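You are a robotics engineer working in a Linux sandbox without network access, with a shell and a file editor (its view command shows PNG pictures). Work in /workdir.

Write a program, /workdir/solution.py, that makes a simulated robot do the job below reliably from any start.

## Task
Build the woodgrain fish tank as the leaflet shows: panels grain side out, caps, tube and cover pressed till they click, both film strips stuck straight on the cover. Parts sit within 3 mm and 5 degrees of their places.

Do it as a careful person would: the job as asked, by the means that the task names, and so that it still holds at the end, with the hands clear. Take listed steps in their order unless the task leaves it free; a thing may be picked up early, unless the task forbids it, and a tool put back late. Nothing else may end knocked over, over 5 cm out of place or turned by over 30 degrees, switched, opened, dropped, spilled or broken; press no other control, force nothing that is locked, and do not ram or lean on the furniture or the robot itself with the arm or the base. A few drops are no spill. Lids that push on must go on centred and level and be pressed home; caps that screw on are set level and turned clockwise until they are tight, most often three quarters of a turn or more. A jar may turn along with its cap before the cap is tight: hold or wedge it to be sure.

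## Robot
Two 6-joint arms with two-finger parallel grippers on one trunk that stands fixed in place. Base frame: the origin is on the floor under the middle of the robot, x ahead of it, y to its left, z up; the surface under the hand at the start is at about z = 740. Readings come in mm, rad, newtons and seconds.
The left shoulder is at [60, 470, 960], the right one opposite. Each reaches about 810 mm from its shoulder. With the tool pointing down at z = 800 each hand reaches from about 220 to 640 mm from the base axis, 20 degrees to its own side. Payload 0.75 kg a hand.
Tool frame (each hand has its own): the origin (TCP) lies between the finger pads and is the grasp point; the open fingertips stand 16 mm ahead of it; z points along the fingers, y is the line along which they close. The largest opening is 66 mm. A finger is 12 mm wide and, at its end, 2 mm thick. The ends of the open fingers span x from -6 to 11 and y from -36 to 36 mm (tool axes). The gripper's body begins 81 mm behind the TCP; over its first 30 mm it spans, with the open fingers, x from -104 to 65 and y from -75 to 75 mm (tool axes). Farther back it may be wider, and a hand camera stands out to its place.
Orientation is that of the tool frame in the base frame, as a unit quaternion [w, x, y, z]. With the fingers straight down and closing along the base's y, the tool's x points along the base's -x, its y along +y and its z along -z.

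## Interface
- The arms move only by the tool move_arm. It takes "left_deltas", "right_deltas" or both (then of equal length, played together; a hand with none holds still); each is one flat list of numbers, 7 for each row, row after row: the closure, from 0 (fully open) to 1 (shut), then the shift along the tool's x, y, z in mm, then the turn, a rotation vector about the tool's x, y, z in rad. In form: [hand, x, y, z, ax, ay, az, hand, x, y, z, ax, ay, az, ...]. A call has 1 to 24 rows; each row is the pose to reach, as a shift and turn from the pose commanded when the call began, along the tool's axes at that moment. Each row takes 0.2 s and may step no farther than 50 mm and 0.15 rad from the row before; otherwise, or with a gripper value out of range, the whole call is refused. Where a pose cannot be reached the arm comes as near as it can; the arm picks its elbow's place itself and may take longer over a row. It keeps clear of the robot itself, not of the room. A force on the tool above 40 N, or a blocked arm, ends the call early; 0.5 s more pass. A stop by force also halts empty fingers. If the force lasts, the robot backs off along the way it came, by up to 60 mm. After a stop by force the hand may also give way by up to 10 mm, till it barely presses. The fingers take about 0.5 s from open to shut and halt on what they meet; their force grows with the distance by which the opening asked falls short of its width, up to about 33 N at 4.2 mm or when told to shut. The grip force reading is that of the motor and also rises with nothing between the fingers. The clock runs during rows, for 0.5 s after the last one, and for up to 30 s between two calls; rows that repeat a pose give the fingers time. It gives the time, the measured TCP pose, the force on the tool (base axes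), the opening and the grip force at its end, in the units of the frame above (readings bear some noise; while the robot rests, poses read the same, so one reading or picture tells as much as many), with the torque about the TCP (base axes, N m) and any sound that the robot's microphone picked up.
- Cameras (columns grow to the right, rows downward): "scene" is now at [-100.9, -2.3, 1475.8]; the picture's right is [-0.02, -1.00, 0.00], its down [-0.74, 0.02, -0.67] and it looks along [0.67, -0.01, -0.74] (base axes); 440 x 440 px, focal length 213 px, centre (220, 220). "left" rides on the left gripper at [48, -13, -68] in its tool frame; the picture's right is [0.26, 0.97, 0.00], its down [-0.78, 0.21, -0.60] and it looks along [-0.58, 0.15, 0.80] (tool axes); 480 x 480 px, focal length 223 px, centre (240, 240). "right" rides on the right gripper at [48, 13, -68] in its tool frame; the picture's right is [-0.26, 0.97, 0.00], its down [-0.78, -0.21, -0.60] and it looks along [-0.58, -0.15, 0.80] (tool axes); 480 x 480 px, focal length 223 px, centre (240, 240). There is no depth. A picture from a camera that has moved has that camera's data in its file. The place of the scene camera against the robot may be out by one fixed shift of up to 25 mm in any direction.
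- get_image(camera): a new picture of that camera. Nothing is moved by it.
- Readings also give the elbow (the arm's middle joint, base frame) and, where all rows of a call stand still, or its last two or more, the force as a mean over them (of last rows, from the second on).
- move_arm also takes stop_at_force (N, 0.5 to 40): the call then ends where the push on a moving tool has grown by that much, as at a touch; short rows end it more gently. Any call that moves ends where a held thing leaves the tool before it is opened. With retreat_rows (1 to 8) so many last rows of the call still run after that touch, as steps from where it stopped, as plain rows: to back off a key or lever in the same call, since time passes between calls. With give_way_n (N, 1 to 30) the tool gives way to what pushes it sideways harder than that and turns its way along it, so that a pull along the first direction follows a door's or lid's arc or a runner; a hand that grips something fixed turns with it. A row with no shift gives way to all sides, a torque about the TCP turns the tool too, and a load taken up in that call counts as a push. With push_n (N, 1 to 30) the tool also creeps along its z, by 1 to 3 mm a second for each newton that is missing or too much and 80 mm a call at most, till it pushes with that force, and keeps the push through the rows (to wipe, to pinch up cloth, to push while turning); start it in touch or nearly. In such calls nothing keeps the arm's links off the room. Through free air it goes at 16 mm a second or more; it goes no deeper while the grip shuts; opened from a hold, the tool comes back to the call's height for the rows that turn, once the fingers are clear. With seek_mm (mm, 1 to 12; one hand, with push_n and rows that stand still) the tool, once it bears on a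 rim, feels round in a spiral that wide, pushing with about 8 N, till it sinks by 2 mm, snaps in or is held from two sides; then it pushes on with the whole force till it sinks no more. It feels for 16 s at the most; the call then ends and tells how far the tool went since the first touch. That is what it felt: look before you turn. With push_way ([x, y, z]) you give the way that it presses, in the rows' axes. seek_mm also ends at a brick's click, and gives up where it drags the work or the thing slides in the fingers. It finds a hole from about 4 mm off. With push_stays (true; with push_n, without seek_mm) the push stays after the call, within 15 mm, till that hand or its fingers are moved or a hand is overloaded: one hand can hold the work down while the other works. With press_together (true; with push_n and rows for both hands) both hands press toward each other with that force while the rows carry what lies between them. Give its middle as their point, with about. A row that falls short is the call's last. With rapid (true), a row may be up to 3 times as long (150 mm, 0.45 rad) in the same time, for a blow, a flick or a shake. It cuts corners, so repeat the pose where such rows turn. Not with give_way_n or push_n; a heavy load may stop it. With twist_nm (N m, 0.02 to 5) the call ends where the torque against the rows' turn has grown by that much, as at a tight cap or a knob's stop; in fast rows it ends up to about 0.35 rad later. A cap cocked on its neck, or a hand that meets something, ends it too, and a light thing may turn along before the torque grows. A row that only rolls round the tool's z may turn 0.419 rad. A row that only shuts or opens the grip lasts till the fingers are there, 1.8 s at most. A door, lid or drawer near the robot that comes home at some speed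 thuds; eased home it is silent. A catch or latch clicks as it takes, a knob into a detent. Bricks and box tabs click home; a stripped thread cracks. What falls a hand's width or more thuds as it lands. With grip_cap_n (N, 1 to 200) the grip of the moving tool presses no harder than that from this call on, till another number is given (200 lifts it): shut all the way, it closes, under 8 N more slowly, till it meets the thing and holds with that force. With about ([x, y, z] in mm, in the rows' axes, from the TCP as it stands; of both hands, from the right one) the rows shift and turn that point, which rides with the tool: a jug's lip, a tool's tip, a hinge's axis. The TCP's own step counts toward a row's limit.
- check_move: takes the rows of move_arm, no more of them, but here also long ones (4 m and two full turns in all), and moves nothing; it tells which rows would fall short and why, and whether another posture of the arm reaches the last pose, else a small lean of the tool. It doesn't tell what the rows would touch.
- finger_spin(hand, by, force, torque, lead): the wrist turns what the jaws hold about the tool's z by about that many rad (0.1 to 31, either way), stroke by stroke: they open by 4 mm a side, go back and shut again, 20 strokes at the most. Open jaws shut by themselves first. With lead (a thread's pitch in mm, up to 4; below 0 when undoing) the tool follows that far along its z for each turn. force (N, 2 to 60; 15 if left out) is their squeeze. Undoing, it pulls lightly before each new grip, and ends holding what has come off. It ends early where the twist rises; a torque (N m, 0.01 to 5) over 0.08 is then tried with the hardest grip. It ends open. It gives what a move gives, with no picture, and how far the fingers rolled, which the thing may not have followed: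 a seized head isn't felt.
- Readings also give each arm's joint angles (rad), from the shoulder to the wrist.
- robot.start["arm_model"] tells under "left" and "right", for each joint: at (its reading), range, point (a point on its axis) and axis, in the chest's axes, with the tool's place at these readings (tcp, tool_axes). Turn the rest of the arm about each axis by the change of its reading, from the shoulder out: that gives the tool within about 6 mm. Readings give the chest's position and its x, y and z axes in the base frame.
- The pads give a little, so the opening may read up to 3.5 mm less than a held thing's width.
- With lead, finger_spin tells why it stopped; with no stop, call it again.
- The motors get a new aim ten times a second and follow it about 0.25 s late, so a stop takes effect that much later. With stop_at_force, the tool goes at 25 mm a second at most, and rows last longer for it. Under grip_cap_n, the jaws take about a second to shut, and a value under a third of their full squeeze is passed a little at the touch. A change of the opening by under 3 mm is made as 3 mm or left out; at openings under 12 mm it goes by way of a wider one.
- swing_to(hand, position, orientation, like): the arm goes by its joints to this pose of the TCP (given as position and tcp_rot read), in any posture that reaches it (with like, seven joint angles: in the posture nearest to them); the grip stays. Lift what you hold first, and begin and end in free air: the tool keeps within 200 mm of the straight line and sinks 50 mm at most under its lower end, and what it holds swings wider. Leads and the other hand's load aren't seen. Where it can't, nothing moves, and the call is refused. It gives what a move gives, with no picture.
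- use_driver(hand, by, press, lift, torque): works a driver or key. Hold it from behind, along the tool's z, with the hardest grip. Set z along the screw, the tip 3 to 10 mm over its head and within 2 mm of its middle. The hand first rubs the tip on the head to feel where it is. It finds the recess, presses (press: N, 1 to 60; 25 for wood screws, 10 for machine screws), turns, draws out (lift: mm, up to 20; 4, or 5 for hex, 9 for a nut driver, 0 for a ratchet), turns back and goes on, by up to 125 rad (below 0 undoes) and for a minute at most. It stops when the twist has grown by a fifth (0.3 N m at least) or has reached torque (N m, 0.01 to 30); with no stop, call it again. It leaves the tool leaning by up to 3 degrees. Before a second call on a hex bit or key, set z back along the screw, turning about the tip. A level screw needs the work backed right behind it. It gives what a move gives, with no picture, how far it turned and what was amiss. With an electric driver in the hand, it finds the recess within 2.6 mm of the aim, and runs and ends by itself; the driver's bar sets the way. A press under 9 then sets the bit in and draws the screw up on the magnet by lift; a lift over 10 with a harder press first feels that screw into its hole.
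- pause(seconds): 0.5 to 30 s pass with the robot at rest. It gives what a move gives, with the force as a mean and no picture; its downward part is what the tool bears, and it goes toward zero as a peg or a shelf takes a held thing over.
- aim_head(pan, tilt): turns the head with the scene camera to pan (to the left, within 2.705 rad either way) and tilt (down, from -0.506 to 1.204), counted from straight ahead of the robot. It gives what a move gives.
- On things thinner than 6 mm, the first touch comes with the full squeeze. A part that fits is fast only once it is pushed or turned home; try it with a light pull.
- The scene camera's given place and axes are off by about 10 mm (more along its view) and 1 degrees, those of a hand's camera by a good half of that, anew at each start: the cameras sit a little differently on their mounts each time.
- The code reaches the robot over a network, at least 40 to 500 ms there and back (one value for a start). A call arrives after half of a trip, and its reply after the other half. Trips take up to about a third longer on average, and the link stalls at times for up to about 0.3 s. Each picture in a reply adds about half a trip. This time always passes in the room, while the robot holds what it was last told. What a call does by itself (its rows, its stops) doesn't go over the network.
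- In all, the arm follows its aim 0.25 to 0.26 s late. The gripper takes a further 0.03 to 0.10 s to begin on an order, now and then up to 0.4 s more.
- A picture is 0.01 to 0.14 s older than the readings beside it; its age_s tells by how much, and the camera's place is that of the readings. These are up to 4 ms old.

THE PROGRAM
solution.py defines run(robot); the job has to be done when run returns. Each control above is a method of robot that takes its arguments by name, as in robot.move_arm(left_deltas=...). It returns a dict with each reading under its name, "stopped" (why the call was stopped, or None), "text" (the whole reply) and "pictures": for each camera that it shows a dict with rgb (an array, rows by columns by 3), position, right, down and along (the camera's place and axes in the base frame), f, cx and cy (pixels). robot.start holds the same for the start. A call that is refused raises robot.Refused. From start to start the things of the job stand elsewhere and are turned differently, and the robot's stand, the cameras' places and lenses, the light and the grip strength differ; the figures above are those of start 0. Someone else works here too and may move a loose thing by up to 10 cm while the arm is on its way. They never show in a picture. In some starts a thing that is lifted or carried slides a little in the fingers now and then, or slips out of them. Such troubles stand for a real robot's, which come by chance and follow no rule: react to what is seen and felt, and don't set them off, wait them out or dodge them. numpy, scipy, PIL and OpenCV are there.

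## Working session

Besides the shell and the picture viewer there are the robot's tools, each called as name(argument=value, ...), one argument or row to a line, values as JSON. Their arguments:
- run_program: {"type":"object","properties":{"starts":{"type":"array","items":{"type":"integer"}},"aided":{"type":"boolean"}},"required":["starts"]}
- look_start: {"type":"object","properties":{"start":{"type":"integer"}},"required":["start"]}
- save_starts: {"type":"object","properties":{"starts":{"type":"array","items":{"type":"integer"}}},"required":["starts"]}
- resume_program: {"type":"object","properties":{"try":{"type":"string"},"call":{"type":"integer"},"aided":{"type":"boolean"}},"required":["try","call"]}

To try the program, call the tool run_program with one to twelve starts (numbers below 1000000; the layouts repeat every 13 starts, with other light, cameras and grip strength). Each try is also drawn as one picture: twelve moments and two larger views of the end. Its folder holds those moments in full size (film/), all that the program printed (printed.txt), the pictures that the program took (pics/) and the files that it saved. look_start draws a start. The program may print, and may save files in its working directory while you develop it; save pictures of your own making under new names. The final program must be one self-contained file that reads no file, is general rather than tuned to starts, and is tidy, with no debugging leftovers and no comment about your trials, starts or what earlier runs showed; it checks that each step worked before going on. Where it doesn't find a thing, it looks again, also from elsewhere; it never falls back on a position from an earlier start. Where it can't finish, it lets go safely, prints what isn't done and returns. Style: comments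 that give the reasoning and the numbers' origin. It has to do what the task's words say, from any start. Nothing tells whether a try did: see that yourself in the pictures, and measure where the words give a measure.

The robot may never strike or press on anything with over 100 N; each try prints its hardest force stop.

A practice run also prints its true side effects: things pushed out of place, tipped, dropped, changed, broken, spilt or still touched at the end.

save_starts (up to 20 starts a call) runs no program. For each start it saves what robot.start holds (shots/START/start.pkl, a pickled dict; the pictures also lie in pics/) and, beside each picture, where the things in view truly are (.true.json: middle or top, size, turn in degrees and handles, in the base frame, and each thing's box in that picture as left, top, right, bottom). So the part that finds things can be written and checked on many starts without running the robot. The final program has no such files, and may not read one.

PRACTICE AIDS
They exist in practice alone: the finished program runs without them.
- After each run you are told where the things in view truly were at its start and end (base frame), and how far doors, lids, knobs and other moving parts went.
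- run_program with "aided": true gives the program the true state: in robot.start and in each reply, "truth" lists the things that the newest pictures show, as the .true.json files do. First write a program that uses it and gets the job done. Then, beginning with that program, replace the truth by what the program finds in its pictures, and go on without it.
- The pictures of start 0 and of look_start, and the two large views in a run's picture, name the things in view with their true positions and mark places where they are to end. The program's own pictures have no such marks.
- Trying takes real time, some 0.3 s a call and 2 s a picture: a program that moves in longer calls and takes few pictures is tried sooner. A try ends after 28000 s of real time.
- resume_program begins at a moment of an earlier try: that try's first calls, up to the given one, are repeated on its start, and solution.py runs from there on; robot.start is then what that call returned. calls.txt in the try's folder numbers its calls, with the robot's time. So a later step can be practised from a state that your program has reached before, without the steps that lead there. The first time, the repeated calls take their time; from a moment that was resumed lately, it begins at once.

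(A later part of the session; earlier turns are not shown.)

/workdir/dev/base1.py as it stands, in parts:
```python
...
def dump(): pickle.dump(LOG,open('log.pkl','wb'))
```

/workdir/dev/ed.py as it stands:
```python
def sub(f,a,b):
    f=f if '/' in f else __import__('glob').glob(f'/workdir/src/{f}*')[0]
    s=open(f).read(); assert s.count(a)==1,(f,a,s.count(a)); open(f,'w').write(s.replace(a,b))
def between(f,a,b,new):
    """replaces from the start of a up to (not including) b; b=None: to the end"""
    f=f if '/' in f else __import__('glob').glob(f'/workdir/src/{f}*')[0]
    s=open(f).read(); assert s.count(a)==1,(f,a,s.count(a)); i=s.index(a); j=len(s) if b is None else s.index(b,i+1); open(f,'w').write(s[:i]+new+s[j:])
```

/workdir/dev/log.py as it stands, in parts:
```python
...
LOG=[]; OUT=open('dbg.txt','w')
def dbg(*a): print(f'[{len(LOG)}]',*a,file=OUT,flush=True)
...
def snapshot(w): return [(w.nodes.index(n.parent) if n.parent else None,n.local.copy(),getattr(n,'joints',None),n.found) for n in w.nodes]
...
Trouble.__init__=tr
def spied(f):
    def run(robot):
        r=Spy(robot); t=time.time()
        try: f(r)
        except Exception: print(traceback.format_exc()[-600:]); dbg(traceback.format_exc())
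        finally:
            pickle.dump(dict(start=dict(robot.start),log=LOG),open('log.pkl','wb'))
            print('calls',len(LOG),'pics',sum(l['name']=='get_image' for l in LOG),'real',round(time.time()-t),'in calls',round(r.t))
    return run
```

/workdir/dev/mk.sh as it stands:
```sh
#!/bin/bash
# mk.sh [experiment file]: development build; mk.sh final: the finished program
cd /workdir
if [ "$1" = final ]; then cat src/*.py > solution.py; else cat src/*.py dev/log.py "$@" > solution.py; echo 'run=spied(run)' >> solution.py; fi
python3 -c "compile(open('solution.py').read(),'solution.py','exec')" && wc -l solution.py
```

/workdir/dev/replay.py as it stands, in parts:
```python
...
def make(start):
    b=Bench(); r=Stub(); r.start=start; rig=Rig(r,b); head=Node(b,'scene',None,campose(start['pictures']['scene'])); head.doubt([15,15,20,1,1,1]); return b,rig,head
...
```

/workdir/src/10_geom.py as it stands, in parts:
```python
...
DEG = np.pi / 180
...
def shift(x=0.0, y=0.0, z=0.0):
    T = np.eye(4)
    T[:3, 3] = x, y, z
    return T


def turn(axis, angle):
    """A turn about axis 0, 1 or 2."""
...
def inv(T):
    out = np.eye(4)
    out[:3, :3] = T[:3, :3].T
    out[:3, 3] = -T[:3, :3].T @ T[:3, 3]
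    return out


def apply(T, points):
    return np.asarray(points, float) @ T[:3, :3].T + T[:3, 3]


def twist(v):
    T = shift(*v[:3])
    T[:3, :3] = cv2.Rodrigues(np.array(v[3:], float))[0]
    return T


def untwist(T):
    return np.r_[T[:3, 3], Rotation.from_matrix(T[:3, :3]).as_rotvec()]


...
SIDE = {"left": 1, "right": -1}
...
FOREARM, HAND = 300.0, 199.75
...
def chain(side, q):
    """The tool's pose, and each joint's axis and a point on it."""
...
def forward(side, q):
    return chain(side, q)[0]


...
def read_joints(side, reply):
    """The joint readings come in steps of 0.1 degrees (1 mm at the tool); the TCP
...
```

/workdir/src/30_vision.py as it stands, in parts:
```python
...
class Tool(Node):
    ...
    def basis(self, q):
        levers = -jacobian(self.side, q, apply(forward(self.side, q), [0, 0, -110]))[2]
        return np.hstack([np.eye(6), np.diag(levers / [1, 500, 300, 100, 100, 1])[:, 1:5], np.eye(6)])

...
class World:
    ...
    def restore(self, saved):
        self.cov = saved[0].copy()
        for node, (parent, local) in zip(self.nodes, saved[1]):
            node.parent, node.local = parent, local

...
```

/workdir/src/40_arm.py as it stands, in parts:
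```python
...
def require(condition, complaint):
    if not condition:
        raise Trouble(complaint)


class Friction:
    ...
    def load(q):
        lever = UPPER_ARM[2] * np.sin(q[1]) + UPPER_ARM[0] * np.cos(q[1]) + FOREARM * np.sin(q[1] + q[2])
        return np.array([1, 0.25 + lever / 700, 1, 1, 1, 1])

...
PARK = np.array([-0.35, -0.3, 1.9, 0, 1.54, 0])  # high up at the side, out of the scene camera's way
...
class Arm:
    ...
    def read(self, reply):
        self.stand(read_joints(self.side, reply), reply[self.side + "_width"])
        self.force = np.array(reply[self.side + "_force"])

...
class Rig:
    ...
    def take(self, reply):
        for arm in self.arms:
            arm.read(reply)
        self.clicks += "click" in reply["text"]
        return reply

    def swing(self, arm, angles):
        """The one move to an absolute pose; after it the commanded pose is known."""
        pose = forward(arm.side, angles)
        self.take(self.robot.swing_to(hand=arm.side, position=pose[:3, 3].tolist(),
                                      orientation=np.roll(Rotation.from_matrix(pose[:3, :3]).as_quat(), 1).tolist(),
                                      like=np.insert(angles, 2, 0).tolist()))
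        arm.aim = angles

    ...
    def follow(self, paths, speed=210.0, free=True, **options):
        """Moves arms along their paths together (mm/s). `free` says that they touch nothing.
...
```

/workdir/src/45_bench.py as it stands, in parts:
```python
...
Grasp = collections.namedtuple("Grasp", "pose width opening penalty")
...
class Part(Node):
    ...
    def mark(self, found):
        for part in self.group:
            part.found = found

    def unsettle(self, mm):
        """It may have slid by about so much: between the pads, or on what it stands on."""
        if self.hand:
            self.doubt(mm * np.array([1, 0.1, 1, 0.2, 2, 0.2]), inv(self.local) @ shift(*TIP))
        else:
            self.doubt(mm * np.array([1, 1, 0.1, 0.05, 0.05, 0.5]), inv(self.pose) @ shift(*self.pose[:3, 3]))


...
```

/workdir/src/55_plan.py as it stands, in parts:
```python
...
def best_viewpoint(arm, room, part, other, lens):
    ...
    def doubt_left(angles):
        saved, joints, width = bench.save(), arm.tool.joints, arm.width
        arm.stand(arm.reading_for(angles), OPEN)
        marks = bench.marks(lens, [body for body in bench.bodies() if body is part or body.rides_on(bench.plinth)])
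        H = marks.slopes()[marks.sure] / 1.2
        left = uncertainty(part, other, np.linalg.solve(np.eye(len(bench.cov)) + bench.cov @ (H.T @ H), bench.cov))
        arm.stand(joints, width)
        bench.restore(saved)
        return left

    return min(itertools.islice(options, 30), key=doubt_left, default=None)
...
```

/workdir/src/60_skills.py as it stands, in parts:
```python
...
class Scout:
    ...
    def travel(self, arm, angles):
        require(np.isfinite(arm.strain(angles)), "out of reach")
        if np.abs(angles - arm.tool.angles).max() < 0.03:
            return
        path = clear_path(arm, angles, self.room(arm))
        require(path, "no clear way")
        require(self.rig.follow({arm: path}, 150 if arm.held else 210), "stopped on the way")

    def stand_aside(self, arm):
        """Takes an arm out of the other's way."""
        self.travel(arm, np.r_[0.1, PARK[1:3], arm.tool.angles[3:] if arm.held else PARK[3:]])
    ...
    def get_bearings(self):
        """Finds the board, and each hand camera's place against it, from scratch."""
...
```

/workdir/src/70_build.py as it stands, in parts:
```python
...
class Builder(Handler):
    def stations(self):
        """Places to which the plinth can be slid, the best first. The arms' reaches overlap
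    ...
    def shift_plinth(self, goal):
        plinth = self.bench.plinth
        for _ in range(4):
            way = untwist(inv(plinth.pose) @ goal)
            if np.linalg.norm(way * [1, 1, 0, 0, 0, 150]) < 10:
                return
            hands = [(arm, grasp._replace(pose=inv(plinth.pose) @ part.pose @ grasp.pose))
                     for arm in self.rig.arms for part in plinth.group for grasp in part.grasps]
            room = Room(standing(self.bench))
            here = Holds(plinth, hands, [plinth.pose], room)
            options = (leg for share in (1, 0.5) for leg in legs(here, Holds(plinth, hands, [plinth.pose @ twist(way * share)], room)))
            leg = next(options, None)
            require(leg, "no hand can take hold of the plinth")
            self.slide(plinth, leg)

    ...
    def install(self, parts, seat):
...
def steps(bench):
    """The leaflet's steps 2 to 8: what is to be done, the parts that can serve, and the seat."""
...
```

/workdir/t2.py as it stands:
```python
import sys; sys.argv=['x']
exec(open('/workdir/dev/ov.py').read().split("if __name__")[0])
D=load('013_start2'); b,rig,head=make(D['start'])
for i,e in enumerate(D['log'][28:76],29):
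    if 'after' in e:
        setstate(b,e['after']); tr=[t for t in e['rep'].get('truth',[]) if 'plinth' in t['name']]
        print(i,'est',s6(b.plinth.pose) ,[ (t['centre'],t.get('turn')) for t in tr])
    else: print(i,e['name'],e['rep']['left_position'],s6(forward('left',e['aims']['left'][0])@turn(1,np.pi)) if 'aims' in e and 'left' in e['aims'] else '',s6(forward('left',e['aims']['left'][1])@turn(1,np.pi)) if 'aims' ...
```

```bash
cd /workdir && cat >> dev/replay.py <<'E'
def s6(T): return untwist(T)*[1,1,1,1/DEG,1/DEG,1/DEG]
np.set_printoptions(precision=1, suppress=True, linewidth=200)
E
python3 t2.py | cut -c1-230
```

```text
29 move_arm [326.8, 445.2, 1063.4]   66.0 [-0.3, -0.4, 1.3]
30 move_arm [430.7, 151.9, 833.5] [435.2 148.3 847.8  -0.3  -1.6  -3.8] [430.7 151.9 833.5   0.9   0.   -3.9] 66.0 [1.1, -0.8, 0.4]
31 est [495.8  48.6 747.5   0.2   0.4  -0.2] [([500.0, 50.0, 777.0], None)]
32 move_arm [431.4, 151.3, 833.5] [435.2 148.3 847.8  -0.3  -1.6  -3.8] [431.4 151.3 833.5   0.7  -0.2  -3.8] 34.0 [2.6, -2.3, -0.5]
33 move_arm [430.7, 151.8, 789.2] [435.9 147.1 804.   -0.4  -1.6  -3.9] [430.7 151.8 789.2   0.8  -0.1  -3.9] 34.0 [1.1, -2.3, -0.2]
34 move_arm [432.3, 150.8, 790.8] [436.1 147.1 804.6  -0.4  -1.7  -3.9] [432.3 150.8 790.8   0.6  -0.4  -3.9] 34.0 [2.7, -2.3, 0.7]
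35 move_arm [431.9, 151.1, 790.4] [436.1 147.1 804.6  -0.4  -1.7  -3.9] [431.9 151.1 790.4   0.7  -0.3  -3.9] 17.7 [0.3, 0.1, 0.7]
36 move_arm [399.4, 135.0, 790.7] [401.  127.5 804.   -0.7  -1.7  -3.9] [399.4 135.  790.7   0.6  -0.6  -2.6] 17.7 [1.9, 1.1, 0.0]
37 move_arm [397.7, 133.3, 790.7] [401.  127.5 804.   -0.7  -1.7  -3.9] [397.7 133.3 790.7   0.5  -0.5  -3.8] 33.7 [1.1, 0.3, -0.1]
38 move_arm [398.4, 133.1, 836.2] [401.4 129.9 849.2  -0.7  -1.9  -3.7] [398.4 133.1 836.2   0.4  -0.6  -3.7] 33.7 [0.7, -2.3, -0.3]
39 move_arm [398.2, 133.2, 836.3] [401.4 129.9 849.2  -0.7  -1.9  -3.7] [398.2 133.2 836.3   0.5  -0.5  -3.7] 65.6 [-0.4, 0.2, 0.3]
40 move_arm [421.1, 120.6, 988.5] [ 421.9  119.7 1001.4   -2.3  -13.   -83. ] [421.1 120.6 988.5  -2.2 -11.1 -83.1] 65.6 [-3.0, 2.8, -1.4]
41 est [467.9  36.2 747.7   0.    0.1   2.4] [([472.0, 38.0, 777.0], None)]
42 move_arm [402.9, 139.4, 836.2] [406.3 136.8 849.1   1.1  -2.1 -91.2] [402.9 139.4 836.2   1.1  -0.2 -91.1] 65.6 [0.4, -1.2, -0.5]
43 est [468.3  36.1 747.7   0.1   0.2   2.5] [([472.0, 38.0, 777.0], None)]
44 move_arm [402.6, 139.0, 836.3] [406.3 136.8 849.1   1.1  -2.1 -91.2] [402.6 139.  836.3   0.9  -0.3 -91.2] 33.7 [1.1, -1.8, -0.7]
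45 move_arm [402.7, 140.3, 792.0] [407.4 135.2 804.5   1.   -2.1 -91.3] [402.7 140.3 792.    0.8   0.  -91.2] 33.7 [-1.9, 2.0, -0.1]
46 move_arm [403.6, 139.3, 791.9] [407.4 135.2 804.5   1.   -2.1 -91.3] [403.6 139.3 791.9   0.8  -0.4 -91.2] 17.7 [1.5, -2.4, 0.8]
47 move_arm [401.3, 138.0, 792.5] [404.5 131.8 805.1   0.9  -2.5 -94. ] [401.3 138.  792.5   0.8  -0.5 -92.8] 17.7 [-0.7, 1.2, 0.1]
48 move_arm [401.0, 137.5, 792.6] [404.5 131.8 805.1   0.9  -2.5 -94. ] [401.  137.5 792.6   0.6  -0.5 -93.6] 33.7 [-0.3, 0.9, -0.5]
49 move_arm [400.8, 138.1, 837.2] [404.7 134.6 850.5   0.8  -2.5 -93.4] [400.8 138.1 837.2   0.7  -0.7 -93.5] 33.7 [0.9, -0.9, -0.3]
50 move_arm [400.7, 138.1, 837.8] [404.7 134.6 850.5   0.8  -2.5 -93.4] [400.7 138.1 837.8   0.7  -0.6 -93.5] 65.6 [-2.3, 1.3, -0.6]
51 move_arm [421.3, 120.3, 987.5] [ 423.   120.7 1001.6   -2.2  -13.1  -83.1] [421.3 120.3 987.5  -2.2 -11.2 -83.1] 65.6 [1.2, -1.0, 0.2]
52 est [467.1  35.5 747.6   0.    0.1   2.7] [([472.0, 37.0, 777.0], None)]
53 move_arm [401.3, 139.4, 836.1] [405.3 136.2 849.3   1.   -2.1 -90.9] [401.3 139.4 836.1   0.9  -0.  -91. ] 65.6 [1.5, -1.4, -0.3]
54 est [467.6  35.4 747.6   0.1   0.2   2.7] [([472.0, 37.0, 777.0], None)]
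55 move_arm [401.7, 138.9, 836.2] [405.3 136.2 849.3   1.   -2.1 -90.9] [401.7 138.9 836.2   0.9  -0.2 -91. ] 33.7 [-0.3, -0.3, 0.1]
56 move_arm [402.0, 138.1, 791.4] [406.6 134.2 804.8   0.9  -2.1 -91. ] [402.  138.1 791.4   0.8  -0.1 -91. ] 33.7 [1.7, -1.2, -0.4]
57 move_arm [402.1, 137.9, 791.5] [406.6 134.2 804.8   0.9  -2.1 -91. ] [402.1 137.9 791.5   0.8  -0.2 -91. ] 17.7 [0.4, -0.2, 0.2]
58 move_arm [402.1, 137.8, 791.5] [404.7 131.8 805.3   0.9  -2.2 -93.9] [402.1 137.8 791.5   0.8  -0.3 -92.8] 17.7 [2.9, -0.3, -0.2]
59 move_arm [401.0, 137.5, 791.3] [404.7 131.8 805.3   0.9  -2.2 -93.9] [401.  137.5 791.3   0.9  -0.1 -93.5] 33.7 [0.7, -0.8, -1.1]
60 move_arm [401.4, 137.6, 835.5] [404.9 135.1 849.5   1.   -2.  -93.4] [401.4 137.6 835.5   0.9  -0.1 -93.5] 33.7 [3.0, -1.3, -0.3]
61 move_arm [400.5, 138.6, 835.2] [404.9 135.1 849.5   1.   -2.  -93.4] [400.5 138.6 835.2   0.9   0.1 -93.5] 65.6 [0.4, 0.7, 0.0]
62 move_arm [421.8, 121.5, 989.3] [ 422.8  121.5 1002.1   -2.1  -13.   -83. ] [421.8 121.5 989.3  -2.  -11.2 -83.1] 65.6 [1.1, -0.7, 0.0]
63 est [467.4  35.  747.5   0.    0.1   2.3] [([472.0, 37.0, 777.0], None)]
64 move_arm [401.7, 140.2, 836.3] [406.1 136.3 849.5   1.   -2.1 -91.3] [401.7 140.2 836.3   1.1  -0.  -91.4] 65.6 [-2.8, 2.3, -1.4]
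65 est [467.7  34.9 747.7   0.1   0.3   2.4] [([472.0, 37.0, 777.0], None)]
66 move_arm [401.8, 139.5, 836.7] [406.1 136.3 849.5   1.   -2.1 -91.3] [401.8 139.5 836.7   0.9  -0.1 -91.5] 33.7 [0.1, -0.1, -0.5]
67 move_arm [402.2, 138.4, 793.6] [407.1 134.1 805.    0.9  -2.  -91.3] [402.2 138.4 793.6   0.8  -0.1 -91.4] 33.7 [-1.7, 2.3, 0.8]
68 move_arm [403.1, 137.3, 792.4] [407.1 133.9 804.6   0.9  -2.  -91.3] [403.1 137.3 792.4   0.8  -0.5 -91.4] 33.7 [1.2, -1.6, 0.0]
69 move_arm [402.9, 137.4, 792.3] [407.1 133.9 804.6   0.9  -2.  -91.3] [402.9 137.4 792.3   0.8  -0.4 -91.4] 17.7 [0.6, -1.6, -0.2]
70 move_arm [401.8, 137.8, 792.3] [404.3 131.4 805.5   0.9  -2.3 -93.9] [401.8 137.8 792.3   0.7  -0.4 -92.6] 17.7 [0.6, 0.5, -1.6]
71 move_arm [399.6, 136.1, 792.4] [404.3 131.4 805.5   0.9  -2.3 -93.9] [399.6 136.1 792.4   0.8  -0.3 -93.8] 33.7 [0.2, 0.5, -0.4]
72 move_arm [399.9, 136.2, 836.6] [403.4 133.7 850.2   0.9  -2.1 -93.6] [399.9 136.2 836.6   0.8  -0.2 -93.9] 33.7 [2.9, -2.4, 0.0]
73 move_arm [399.5, 136.2, 836.5] [403.4 133.7 850.2   0.9  -2.1 -93.6] [399.5 136.2 836.5   0.6  -0.1 -93.9] 65.6 [2.1, -1.5, -0.7]
74 move_arm [423.0, 121.9, 988.0] [ 422.8  121.5 1001.6   -2.2  -13.   -82.9] [423.  121.9 988.   -2.2 -11.1 -82.8] 65.6 [0.1, 1.7, -1.6]
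75 est [466.2  34.8 747.6   0.    0.1   2.1] [([471.0, 36.0, 777.0], None)]
76 move_arm [404.1, 287.8, 900.9]   65.6 [3.7, -2.6, 0.1]
```

```bash
cd /workdir && cat > t2.py <<'E'
exec(open('dev/ed.py').read())
sub('60',"""                bench.restore(saved)
                part.mark(False)
""","""                bench.restore(saved)
                part.mark(bool(part.hand))  # whether a hand still has it, the fingers tell better
""")
sub('60',"""        require(self.rig.follow({arm: path}, 150 if arm.held else 210), "stopped on the way")
""","""        require(self.rig.follow({arm: path}, 150 if arm.held else 210), "stopped on the way")
        if arm.held:
            arm.held.unsettle(1)
""")
sub('70',"np.linalg.norm(way * [1, 1, 0, 0, 0, 150]) < 10","np.linalg.norm(way * [1, 1, 0, 0, 0, 120]) < 14")
sub('/workdir/dev/log.py',"def spied(f):",'''def checkpoint(h,**more):
    w=h.bench; ix=lambda n: None if n is None else w.nodes.index(n)
    pickle.dump(dict(start=h.first,cov=w.cov,snap=snapshot(w),seated=[p.seated for p in w.parts],more=more,
        arms=[(a.aim,a.opening,ix(a.held),a.grasp and tuple(a.grasp),a.friction.state,a.friction.cov) for a in h.rig.arms]),open(f'ck{len(LOG)}.pkl','wb')); dbg('checkpoint')
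def builder(robot,cls=None):
    """a new one, or after resume_program the one of the checkpoint named in dev/resume.txt"""
    cls=cls or Builder
    if robot.start['clock']==0: h=cls(robot); h.first=dict(robot.start); h.more={}; return h
    import glob
    now=robot.start
    for f in open('/workdir/dev/resume.txt').read().split():
        C=pickle.load(open('/workdir/runs/'+f,'rb'))
        if all(np.abs(q-read_joints(s,now)).max()<2e-3 for s,q in zip(SIDE,[x[2] for x in C['snap'] if x[2] is not None])): break
    else: raise Exception('no checkpoint fits')
    robot.start=C['start']; h=cls(robot); h.first=C['start']; w=h.bench; w.cov=C['cov']; h.more=C['more']
    LOG.extend(dict(name='old',rep={}) for _ in range(int(f.split('ck')[-1][:-4])))
    for n,(par,loc,q,found) in zip(w.nodes,C['snap']):
        n.parent=None if par is None else w.nodes[par]; n.local=loc; n.found=found
        if q is not None: n.joints=q; n.weights=n.basis(q)
    for p,s in zip(w.parts,C['seated']): p.seated=s
    for a,(a.aim,a.opening,held,g,a.friction.state,a.friction.cov) in zip(h.rig.arms,C['arms']): a.held=None if held is None else w.nodes[held]; a.grasp=g and Grasp(*g)
    h.rig.take(now); return h
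def spied(f):''')
E
python3 t2.py; cat > exp/e3.py <<'E'
def run(robot):
    h=builder(robot); b,rig=h.bench,h.rig
    if not h.more:
        h.get_bearings()
        h.shift_plinth(next(h.stations())); dbg('plinth',s6(b.plinth.pose))
    for i,(name,parts,seat) in enumerate(steps(b)):
        if i<h.more.get('step',0): continue
        checkpoint(h,step=i); dbg('=====',name); h.install(parts,seat)
    checkpoint(h,step=12)
E
dev/mk.sh exp/e3.py
```

```text
1912 solution.py
```

run_program(
  starts=[2,7],
  aided=true,
)

```text
start 2: the program ran to its end; ended at 279 s after 124 calls; force stops 0; side effects: none; picture: runs/014_start2/film.png
truly, at the start (base frame, mm): fish tank plinth middle [500.0, 50.0, 777.0], turned -90.0 degrees; long woodgrain panel middle [394.0, 330.0, 777.0], turned -90.0 degrees; long woodgrain panel middle [432.0, 330.0, 777.0], turned -90.0 degrees; short woodgrain panel middle [318.0, 330.0, 777.0], turned -90.0 degrees; short woodgrain panel middle [356.0, 330.0, 777.0], turned -90.0 degrees; small clear tank middle [537.0, 320.0, 809.0], turned -90.0 degrees; small tank hood middle [540.0, -250.0, 764.0], turned -90.0 degrees; small woodgrain film strip middle [310.0, 50.0, 772.0], turned -90.0 degrees; small woodgrain film strip middle [365.0, 50.0, 772.0], turned -90.0 degrees; corner cap middle [366.0, 191.0, 758.0], turned 52.0 degrees; corner cap middle [359.0, -83.0, 758.0], turned 98.0 degrees; corner cap middle [415.0, -102.0, 758.0], turned -90.0 degrees; corner cap middle [364.0, -127.0, 758.0], turned 159.0 degrees; lamp tube middle [335.0, -250.0, 768.0], turned -90.0 degrees; light cover middle [417.0, -250.0, 764.0], turned -90.0 degrees; waxed film block middle [338.0, 50.0, 761.0], turned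 -90.0 degrees
truly, at the end (base frame, mm): fish tank plinth middle [474.0, 37.0, 777.0], turned -86.0 degrees; long woodgrain panel middle [540.0, 42.0, 777.0], turned 94.0 degrees; long woodgrain panel middle [407.0, 31.0, 797.0], turned -86.0 degrees; short woodgrain panel middle [317.0, 330.0, 777.0], turned -90.0 degrees; short woodgrain panel middle [355.0, 330.0, 777.0], turned -90.0 degrees; small clear tank middle [537.0, 320.0, 809.0], turned -90.0 degrees; small tank hood middle [540.0, -250.0, 764.0], turned -90.0 degrees; small woodgrain film strip middle [310.0, 50.0, 772.0], turned -90.0 degrees; small woodgrain film strip middle [365.0, 50.0, 772.0], turned -90.0 degrees; corner cap middle [366.0, 191.0, 758.0], turned 52.0 degrees; light cover middle [417.0, -250.0, 764.0], turned -90.0 degrees; green project board middle [445.0, 50.0, 744.0], turned -90.0 degrees; waxed film block middle [338.0, 50.0, 761.0], turned -90.0 degrees; wooden tube rest middle [335.0, -250.0, 761.0], turned -90.0 degrees; wooden panel stand middle [376.0, 330.0, 758.0], turned -90.0 degrees; woodgrain fish tank leaflet middle [771.0, 65.0, 873.0], turned -85.0 degrees
proach(part, arm, grasp)
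  File "solution.py", line 1625, in approach
    self.stand_aside(self.rig.other(arm))
    ~~~~~~~~~~~~~~~~^^^^^^^^^^^^^^^^^^^^^
  File "solution.py", line 1514, in stand_aside
    self.travel(arm, np.r_[0.1, PARK[1:3], arm.tool.angles[3:] if arm.held else PARK[3:]])
    ~~~~~~~~~~~^^^^^^^^^^^^^^^^^^^^^^^^^^^^^^^^^^^^^^^^^^^^^^^^^^^^^^^^^^^^^^^^^^^^^^^^^^^
  File "solution.py", line 1507, in travel
    require(path, "no clear way")
    ~~~~~~~^^^^^^^^^^^^^^^^^^^^^^
  File "solution.py", line 736, in require
    raise Trouble(complaint)
<run_path>.Trouble: no clear way

calls 124 pics 39 real 286 in calls 247

start 7: the program ran to its end; ended at 481 s after 230 calls; force stops 0; side effects: none; picture: runs/014_start7/film.png
truly, at the start (base frame, mm): fish tank plinth middle [531.0, 50.0, 777.0], turned -94.0 degrees; long woodgrain panel middle [394.0, 330.0, 777.0], turned -90.0 degrees; long woodgrain panel middle [432.0, 330.0, 777.0], turned -90.0 degrees; short woodgrain panel middle [318.0, 330.0, 777.0], turned -90.0 degrees; short woodgrain panel middle [356.0, 330.0, 777.0], turned -90.0 degrees; small clear tank middle [537.0, 320.0, 809.0], turned -90.0 degrees; small tank hood middle [572.0, -307.0, 764.0], turned -83.0 degrees; small woodgrain film strip middle [310.0, 50.0, 772.0], turned -90.0 degrees; small woodgrain film strip middle [365.0, 50.0, 772.0], turned -90.0 degrees; corner cap middle [276.0, -162.0, 758.0], turned -51.0 degrees; corner cap middle [478.0, -156.0, 758.0], turned 42.0 degrees; corner cap middle [544.0, -163.0, 758.0], turned 115.0 degrees; corner cap middle [501.0, -98.0, 758.0], turned -176.0 degrees; lamp tube middle [335.0, -250.0, 768.0], turned -90.0 degrees; light cover middle [417.0, -250.0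, 764.0], turned -90.0 degrees; waxed film block middle [338.0, 50.0, 761.0], turned -90.0 degrees
truly, at the end (base frame, mm): fish tank plinth middle [473.0, 38.0, 777.0], turned -85.0 degrees; long woodgrain panel middle [540.0, 41.0, 797.0], turned 94.0 degrees; long woodgrain panel middle [406.0, 32.0, 777.0], turned -85.0 degrees; short woodgrain panel middle [464.0, 143.0, 777.0], turned -175.0 degrees; short woodgrain panel middle [482.0, -68.0, 777.0], turned 5.0 degrees; small clear tank middle [537.0, 320.0, 809.0], turned -90.0 degrees; small tank hood middle [572.0, -307.0, 764.0], turned -83.0 degrees; small woodgrain film strip middle [310.0, 50.0, 772.0], turned -90.0 degrees; small woodgrain film strip middle [365.0, 50.0, 772.0], turned -90.0 degrees; corner cap middle [276.0, -162.0, 758.0], turned -51.0 degrees; corner cap middle [478.0, -156.0, 758.0], turned 42.0 degrees; corner cap middle [501.0, -98.0, 758.0], turned -176.0 degrees; lamp tube middle [335.0, -250.0, 768.0], turned -90.0 degrees; light cover middle [417.0, -250.0, 764.0], turned -90.0 degrees; wooden tube rest middle [335.0, -250.0, 761.0], turned -90.0 degrees; waxed film block middle [338.0, 50.0, 761.0], turned -90.0 degrees
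                                               ~^^^^^^^^
  File "solution.py", line 1646, in pick
    shifts = self.approach(part, arm, grasp)
  File "solution.py", line 1629, in approach
    self.travel(arm, arm.solve(hover))
    ~~~~~~~~~~~^^^^^^^^^^^^^^^^^^^^^^^
  File "solution.py", line 1508, in travel
    require(self.rig.follow({arm: path}, 150 if arm.held else 210), "stopped on the way")
    ~~~~~~~^^^^^^^^^^^^^^^^^^^^^^^^^^^^^^^^^^^^^^^^^^^^^^^^^^^^^^^^^^^^^^^^^^^^^^^^^^^^^^
  File "solution.py", line 736, in require
    raise Trouble(complaint)
<run_path>.Trouble: stopped on the way

calls 230 pics 67 real 539 in calls 466
```

```bash
cd /workdir; sed -n '/===== the front panel/,$p' runs/014_start2/dbg.txt | grep -v '^ ' | cut -c1-200 | head -60; echo; grep -v 'look\|^ ' runs/014_start7/dbg.txt | cut -c1-260 | tail -n +12
```

```text
[94] ===== the front panel
[94] plan_route long panel left 0.2 at [ 0.  1. 36.] dir [ 0.  -0.1 -1. ] to [402.  32. 757.] 
[94] pick long panel left
[98]   look l 0.91/766
[101] clasp True width 2.7 off [-0.6  0.   0.5  0.  -0.1  0. ] 2s
[103]   look l 0.85/438 finger* 0.69/45 long panel* 0.73/185
[103] plan_route long panel left 0.1 at [-0.  2. 37.] dir [ 0.  -0.1 -1. ] to [402.  32. 757.] 
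[103] insert left
[105]   look l 0.81/518 finger* 0.54/39 long panel* 0.64/187
[107]   look r 0.96/519 long panel* 1.00/105
[111]   look l 0.78/432 finger* 0.59/39 long panel* 0.62/185
[112]   look r 0.95/576 finger* 0.25/8 long panel* 0.97/122
[114] above [-0.  -0.3 43.2 -0.1 -0.  -0. ] 0.26
[116]   look r 0.96/579 finger* 0.44/9 long panel* 0.99/122
[116] 32 [ 0.3  0.  34.6 -0.1  0.2  0.1] [ 0.8 -1.1 35.3 -1.8 -0.   0.1] [-1.1  2.1  1.3]
[118]   look r 0.89/558 finger* 0.27/11 plinth 0.70/112 long panel* 0.96/111
[118] 0 [ 2.9 -2.2 18.4 -1.1 -0.3  0.3] [  3.4  -6.2  19.8 -11.5  -1.7   0.9] [-8.  10.  10.4]
[119] press 4 [ 0.2  0.2 18.2 -0.3  0.3  0.1] [-1.8  1.5  2.8]
[121]   look r 0.95/531 long panel* 0.93/108
[121] after [  0.7  -5.1  20.5 -11.4  -0.3   0.6]
[124]   look r 0.75/648 long panel 0.09/162
[124] seated [ 0.6 -0.   4.7  1.4 -0.1 -0.3]
[124] checkpoint
[124] ===== the right panel
[124] plan_route short panel left 1.5 at [  0. -37.  36.] dir [ 0.   0.8 -0.6] to [380. -80. 950.] + right 0.3 at [ 0. 18. 36.] dir [ 0.  -0.4 -0.9] to [476. -71. 757.] 3s
[124] plan_route short panel left 1.3 at [  0. -37.  36.] dir [ 0.   0.8 -0.6] to [380. -80. 950.] + right 0.3 at [ 0. 18. 36.] dir [ 0.  -0.4 -0.9] to [476. -71. 757.] 3s
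[124] pick short panel left
[124] TROUBLE no clear way
[124] Traceback (most recent call last):
<run_path>.Trouble: no clear way


[34] clasp True width 17.6 off [ 0.1  0.  -0.7  0.   0.1  0. ] 
[41] slide plinth
[46] clasp True width 17.6 off [ 0.8  0.  -0.1  0.   0.  -0. ] 
[52] slide plinth
[57] clasp True width 17.6 off [ 0.3  0.   0.1 -0.  -0.1  0. ] 
[63] slide plinth
[68] clasp True width 17.6 off [-0.3  0.  -0.9 -0.  -0.1  0. ] 
[74] plinth [475.5  36.9 748.8   0.    0.1   4.6]
[74] checkpoint
[74] ===== the back panel
[74] plan_route long panel left 0.8 at [  0. -20.  36.] dir [ 0.   0.5 -0.9] to [543.  42. 757.] 
[74] plan_route long panel left 2.0 at [  0. -61.  36.] dir [ 0.   0.1 -1. ] to [543.  42. 757.] 
[74] pick long panel left
[81] clasp True width 2.8 off [-0.8  0.  -0.3  0.  -0.2  0. ] 
[83] plan_route long panel left 0.5 at [  0. -20.  37.] dir [-0.   0.5 -0.9] to [543.  42. 757.] 
[83] insert left
[98] above [-1.6  1.1 45.9  0.2  0.3 -0. ] 0.52
[100] 32 [-0.5 -0.3 35.7 -0.   0.2  0.2] [-0.1  0.3 35.7  0.9  0.1  0. ] [-6.4  3.3 -0.2]
[102] 0 [-3.1  3.4 16.4  1.   0.5  0.1] [-3.8  6.1 19.8 11.4  0.7 -0. ] [-3.   3.1 10.3]
[103] press 4 [ 0.7 -1.7 16.2 -0.2 -0.2 -0. ] [-5.8  3.8  3.1]
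[105] after [-0.8  3.7 21.2 11.3  0.3  0.7]
[108] seated [-0.1 -0.   1.7 -2.   0.2 -0.2]
[108] checkpoint
[108] ===== the front panel
[108] plan_route long panel left 0.2 at [ 0.  1. 36.] dir [ 0.  -0.1 -1. ] to [407.  31. 758.] 
[108] pick long panel left
[117] clasp True width 2.8 off [-0.7  0.   0.7  0.  -0.   0. ] 2s
[119] plan_route long panel left 0.1 at [-0.  2. 38.] dir [ 0.  -0.1 -1. ] to [407.  31. 758.] 
[119] insert left
[131] above [-0.8  1.6 42.4  0.2  0.3 -0. ] 0.55
[133] 32 [ 0.1  0.  31.9  0.1  0.1 -0.2] [ 0.1 -0.2 31.9 -0.3  0.1 -0.1] [ 2.7 -2.7  0.1]
[135] 0 [ 0.5  0.2  1.9 -0.   0.1 -0.1] [ 0.2 -0.5  2.2 -0.2  0.2 -0.1] [-1.   0.2 -0.5]
[136] press 4 [-0.3  0.5  1.  -0.   0.2 -0. ] [ 3.6 -4.7 10.1]
[138] after [-1.   1.2  1.6  0.6  0.6  0.2]
[141] seated [-0.9  0.3  2.1  0.6  0.9  0.2]
[141] checkpoint
[141] ===== the right panel
[141] search
[154] find plinth True [ 28. -12.  -0.  -0.  -0.   5.] 
[154] plan_route short panel left 1.8 at [  0. -37.  36.] dir [ 0.   0.8 -0.6] to [380. -80. 950.] + right 0.2 at [ 0. 18. 36.] dir [ 0.  -0.4 -0.9] to [484. -69. 758.] 2s
[154] plan_route short panel left 1.5 at [  0. -37.  36.] dir [ 0.   0.8 -0.6] to [380. -80. 950.] + right 0.2 at [ 0. 18. 36.] dir [ 0.  -0.4 -0.9] to [484. -69. 758.] 2s
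[154] pick short panel left
[161] clasp True width 2.8 off [-0.9  0.  -0.4  0.  -0.1  0. ] 2s
[163] plan_route short panel left 0.4 at [  0. -37.  34.] dir [ 0.   0.8 -0.6] to [380.  80. 950.] + right 0.5 at [ 0. 20. 36.] dir [ 0.  -0.5 -0.9] to [484. -68. 758.] 
[163] hand_over
[173] clasp True width 2.8 off [-0.7  0.  -0.4  0.  -0.2  0. ] 2s
[176] plan_route short panel right 0.2 at [ 0. 20. 36.] dir [ 0.  -0.5 -0.9] to [484. -69. 758.] 
[176] insert right
[186] above [-0.2  0.4 42.8  0.1  0.  -0.1] 0.3
[188] 32 [ 0.8  0.1 31.9  0.1 -0.1  0. ] [ 0.3  0.3 31.9  0.3  0.1 -0. ] [-1.  -1.6 -0.9]
[190] 0 [ 0.3 -0.5  0.4 -0.2  0.   0.2] [ 0.2 -0.6  0.4 -0.1  0.1  0.2] [0.4 0.  0.3]
[191] press 4 [ 0.3 -0.7  0.1 -0.3 -0.1  0.2] [ 1.8  3.7 11.4]
[193] after [ 0.3 -0.6  0.1  0.2 -0.1  0.2]
[196] seated [ 0.1 -0.  -0.4  0.3  0.4  0. ]
[196] checkpoint
[196] ===== the left panel
[196] plan_route short panel left 0.2 at [ 0. -2. 36.] dir [ 0.   0.3 -1. ] to [465. 145. 757.] 
[196] pick short panel left
[202] clasp True width 2.8 off [-0.2  0.   1.2  0.   0.1  0. ] 
[204] plan_route short panel left 0.1 at [-0. -4. 38.] dir [ 0.   0.3 -1. ] to [466. 145. 758.] 
[204] insert left
[217] above [ 0.5  0.  42.7 -0.  -0.1 -0.2] 0.47
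[219] 32 [-0.8  0.4 34.4  0.3 -0.1 -0.3] [-0.7 -1.6 34.3 -2.6 -0.1 -0.4] [-3.3  2.1 -0.8]
[221] 0 [-0.6  1.2  3.1  0.3  0.3 -0.8] [-1.3  0.4  3.1 -0.2  0.6 -0.8] [-2.1  3.4  0.2]
[222] press 4 [-1.8 -0.1  1.6 -0.   0.6 -0.9] [ 3.2 -2.   4.4]
[224] after [-2.1  0.2  1.9  0.3  1.  -1.4]
[227] seated [ 0.1 -0.  -1.3 -0.2  0.6 -0. ]
[227] checkpoint
[227] ===== the back left cap
[227] plan_route cap right 0.2 at [-2. -1. 19.] dir [ 0.2  0.1 -1. ] to [326. -71. 750.] + left 0.4 at [-3.  2. 19.] dir [ 0.3 -0.2 -0.9] to [533. 152. 798.] 7s
[227] plan_route cap right 0.2 at [-1. -2. 19.] dir [ 0.1  0.2 -1. ] to [326. -71. 750.] + left 0.4 at [-3.  2. 19.] dir [ 0.3 -0.2 -0.9] to [533. 152. 798.] 8s
[227] plan_route cap right 0.1 at [-1. -1. 19.] dir [ 0.1  0.1 -1. ] to [326. -71. 750.] + left 0.4 at [-3.  2. 19.] dir [ 0.3 -0.2 -0.9] to [533. 152. 798.] 8s
[227] plan_route cap left 1.0 at [-4.  4. 18.] dir [ 0.4 -0.4 -0.8] to [533. 152. 798.] 
[227] pick cap left
[230]   >> None | left hand out of reach, approached as far as the arm can: row 11 (row 11: the arm would meet the robot's body; short by 4.0 mm and 0.0 rad)
[230] TROUBLE stopped on the way
[230] Traceback (most recent call last):
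<run_path>.Trouble: stopped on the way
```

```bash
cd /workdir && python3 dev/ov.py 014_start2 2 600 112 116 118- 124-
```

```text
(no output)
```

View /workdir/v/a.png

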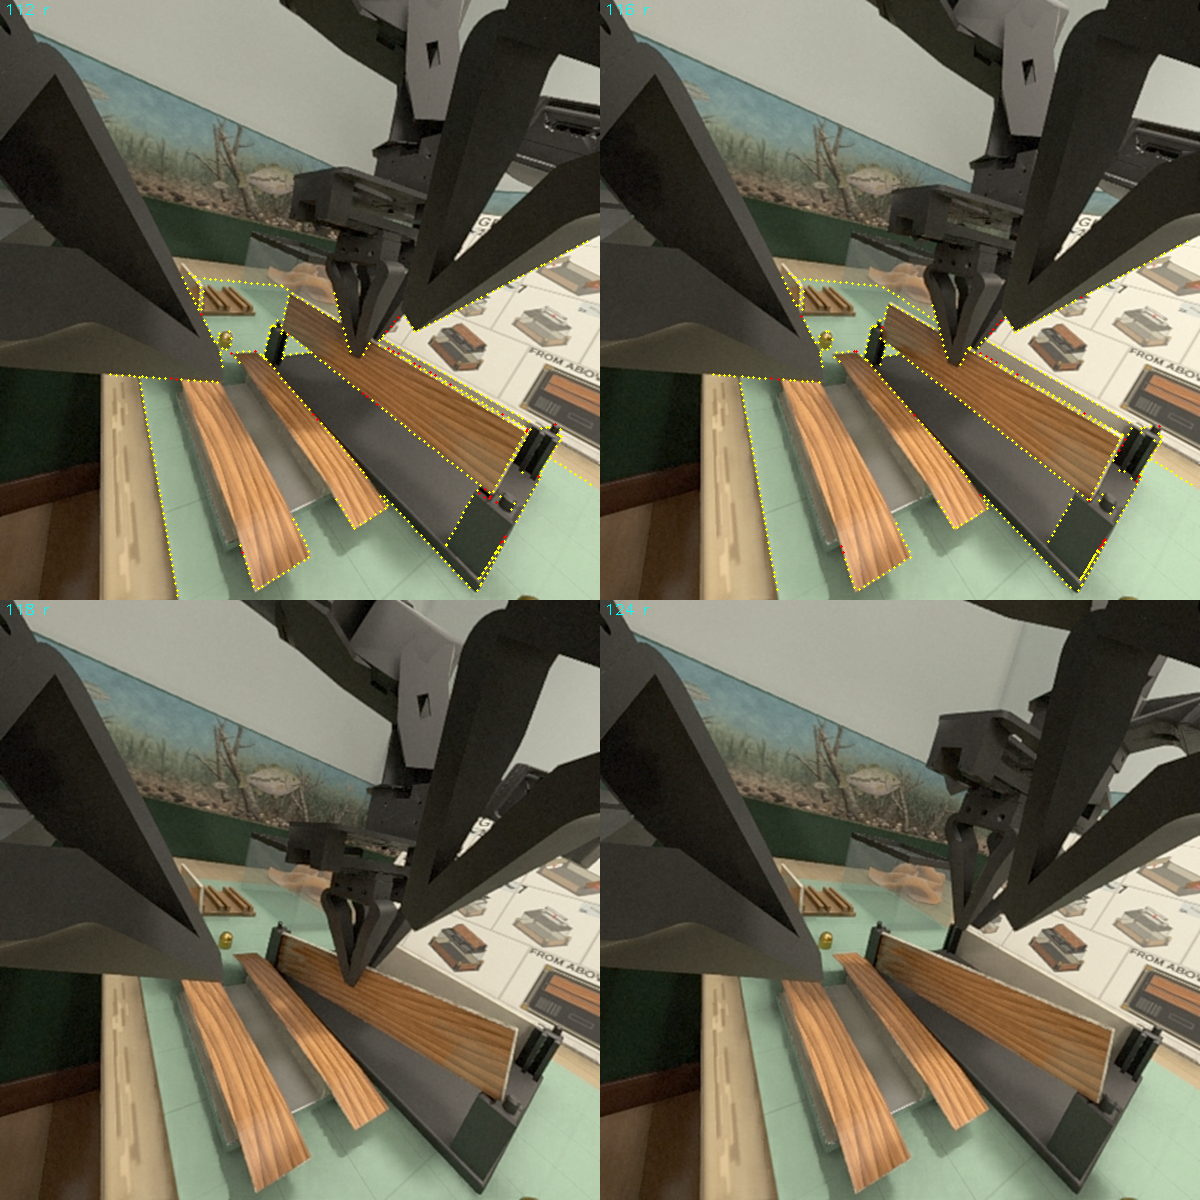

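```bash
cd /workdir && python3 dev/ov.py 014_start2 2 560 112:395:400:36 112:395:400:36- 116:395:400:36- 118:395:400:36- && python3 -c "
import cv2,numpy as np
a=cv2.imread('v/a.png'); cv2.imwrite('v/a.png',np.clip((a/130.)**0.8*255,0,255).astype('uint8'))"
```

```text
(no output)
```

View /workdir/v/a.png

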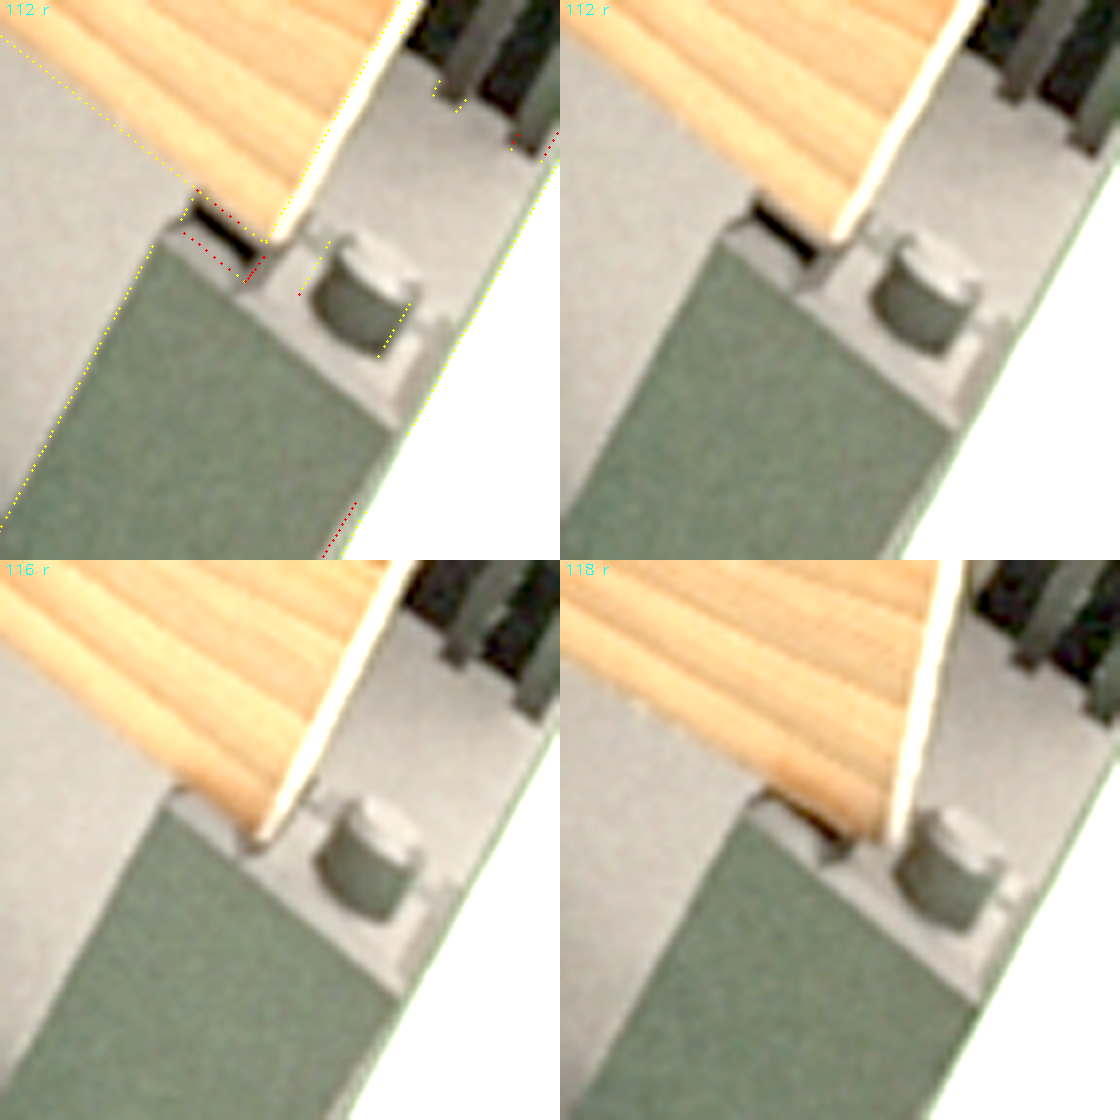

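```bash
cd /workdir && cat > t2.py <<'E'
import sys; sys.argv=['x']
exec(open('/workdir/dev/ov.py').read().split("if __name__")[0])
D=load('014_start7'); b,rig,head=make(D['start'])
e=D['log'][229]; q=e['aims']['left'][1]; print(q.round(2).tolist()); T,ax,pts=chain('left',q); print(T,pts)
rows=np.array(e['kw']['left_deltas']).reshape(-1,7)
prev=[l['aims']['left'][0] for l in D['log'][:229] if 'aims' in l and 'left' in l['aims']][-1]
for r in rows[7:]:
    P=forward('left',prev)@twist(r[1:]); print(P[:3,3], P[:3,3]-HAND*P[:3,2], apply(P,[-104,0,-125]), apply(P,[[0,75,-100],[0,-75,-100]]).ravel())
E
python3 t2.py; ls runs/014_start7/film
```

```text
[1.34, 0.93, 1.03, -0.5, 0.63, -2.34]
[[   0.5   -0.8    0.4  268.1]
 [  -0.6   -0.6   -0.5 -163.8]
 [   0.6   -0.    -0.8  822.5]
 [   0.     0.     0.     1. ]] [[  60.   470.   960. ]
 [  60.   470.   960. ]
 [ 123.6  201.5 1091.9]
 [ 187.6  -68.9  978.7]
 [ 187.6  -68.9  978.7]
 [ 187.6  -68.9  978.7]]
[ 313.9 -141.2  887.6] [ 224.8  -44.7 1038.1] [197.1 -31.1 913.8] [ 218.5 -147.9  968.2  320.   -37.9  957.7]
[ 283.1 -167.2  892.7] [ 197.2  -59.7 1037.5] [175.8 -46.6 911.9] [ 184.5 -163.6  969.4  295.7  -63.2  961. ]
[ 268.2 -174.7  867.4] [ 185.3  -68.4 1014.8] [165.4 -50.7 889.5] [ 169.2 -169.6  943.5  284.3  -73.4  938.8]
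[ 267.8 -166.8  826. ] [187.1 -69.8 980.8] [164.9 -44.8 857.2] [ 170.2 -166.7  904.   284.7  -69.8  903. ]
[ 267.8 -166.8  826. ] [187.1 -69.8 980.8] [164.9 -44.8 857.2] [ 170.2 -166.7  904.   284.7  -69.8  903. ]
[ 267.8 -166.8  826. ] [187.1 -69.8 980.8] [164.9 -44.8 857.2] [ 170.2 -166.7  904.   284.7  -69.8  903. ]
[ 268.2 -167.6  837.8] [186.9 -68.8 991.1] [165.  -45.4 867.1] [ 170.3 -166.7  915.5  284.7  -69.6  913.6]
00_0s.png
01_17s.png
02_46s.png
03_79s.png
04_105s.png
05_133s.png
06_171s.png
07_224s.png
08_283s.png
09_319s.png
10_399s.png
11_481s.png
```

View /workdir/runs/014_start7/film.png

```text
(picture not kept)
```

```bash
cd /workdir && cat > exp/e4.py <<'E'
def run(robot):
    h=builder(robot); a=h.rig.left
    for arm in h.rig.arms: h.rig.swing(arm,PARK)
    for y in (0,200):
      for x in (100,150,170,180,190,200,210,220,230,240):
        rows=[]
        for z in (1000,900,765):
            P=shift(x,y,z)@turn(1,np.pi); rows+=[0.,*untwist(inv(forward('left',PARK))@P).tolist()]
        r=robot.r.check_move(left_deltas=rows); dbg(x,y,r['text'][:170].replace('\n',' '))
E
dev/mk.sh exp/e4.py
```

```text
1912 solution.py
```

run_program(
  starts=[2],
  aided=true,
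)

```text
start 2: the program ran to its end; ended at 14 s after 22 calls; force stops 0; side effects: none; picture: runs/015_start2/film.png
truly, at the start (base frame, mm): fish tank plinth middle [500.0, 50.0, 777.0], turned -90.0 degrees; long woodgrain panel middle [394.0, 330.0, 777.0], turned -90.0 degrees; long woodgrain panel middle [432.0, 330.0, 777.0], turned -90.0 degrees; short woodgrain panel middle [318.0, 330.0, 777.0], turned -90.0 degrees; short woodgrain panel middle [356.0, 330.0, 777.0], turned -90.0 degrees; small clear tank middle [537.0, 320.0, 809.0], turned -90.0 degrees; small tank hood middle [540.0, -250.0, 764.0], turned -90.0 degrees; small woodgrain film strip middle [310.0, 50.0, 772.0], turned -90.0 degrees; small woodgrain film strip middle [365.0, 50.0, 772.0], turned -90.0 degrees; corner cap middle [366.0, 191.0, 758.0], turned 52.0 degrees; corner cap middle [359.0, -83.0, 758.0], turned 98.0 degrees; corner cap middle [415.0, -102.0, 758.0], turned -90.0 degrees; corner cap middle [364.0, -127.0, 758.0], turned 159.0 degrees; lamp tube middle [335.0, -250.0, 768.0], turned -90.0 degrees; light cover middle [417.0, -250.0, 764.0], turned -90.0 degrees; waxed film block middle [338.0, 50.0, 761.0], turned -90.0 degrees
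truly, at the end (base frame, mm): fish tank plinth middle [500.0, 50.0, 777.0], turned -90.0 degrees; long woodgrain panel middle [394.0, 330.0, 777.0], turned -90.0 degrees; long woodgrain panel middle [432.0, 330.0, 777.0], turned -90.0 degrees; short woodgrain panel middle [318.0, 330.0, 777.0], turned -90.0 degrees; short woodgrain panel middle [356.0, 330.0, 777.0], turned -90.0 degrees; small clear tank middle [537.0, 320.0, 809.0], turned -90.0 degrees; small tank hood middle [540.0, -250.0, 764.0], turned -90.0 degrees; small woodgrain film strip middle [310.0, 50.0, 772.0], turned -90.0 degrees; small woodgrain film strip middle [365.0, 50.0, 772.0], turned -90.0 degrees; corner cap middle [366.0, 191.0, 758.0], turned 52.0 degrees; corner cap middle [359.0, -83.0, 758.0], turned 98.0 degrees; lamp tube middle [335.0, -250.0, 768.0], turned -90.0 degrees; light cover middle [417.0, -250.0, 764.0], turned -90.0 degrees; folded teal t-shirt middle [479.0, -719.0, 769.0], turned -89.0 degrees; folded teal t-shirt middle [496.0, -714.0, 749.0], turned -91.0 degrees; wooden panel stand middle [377.0, 330.0, 758.0], turned -90.0 degrees
calls 2 pics 0 real 11 in calls 4
```

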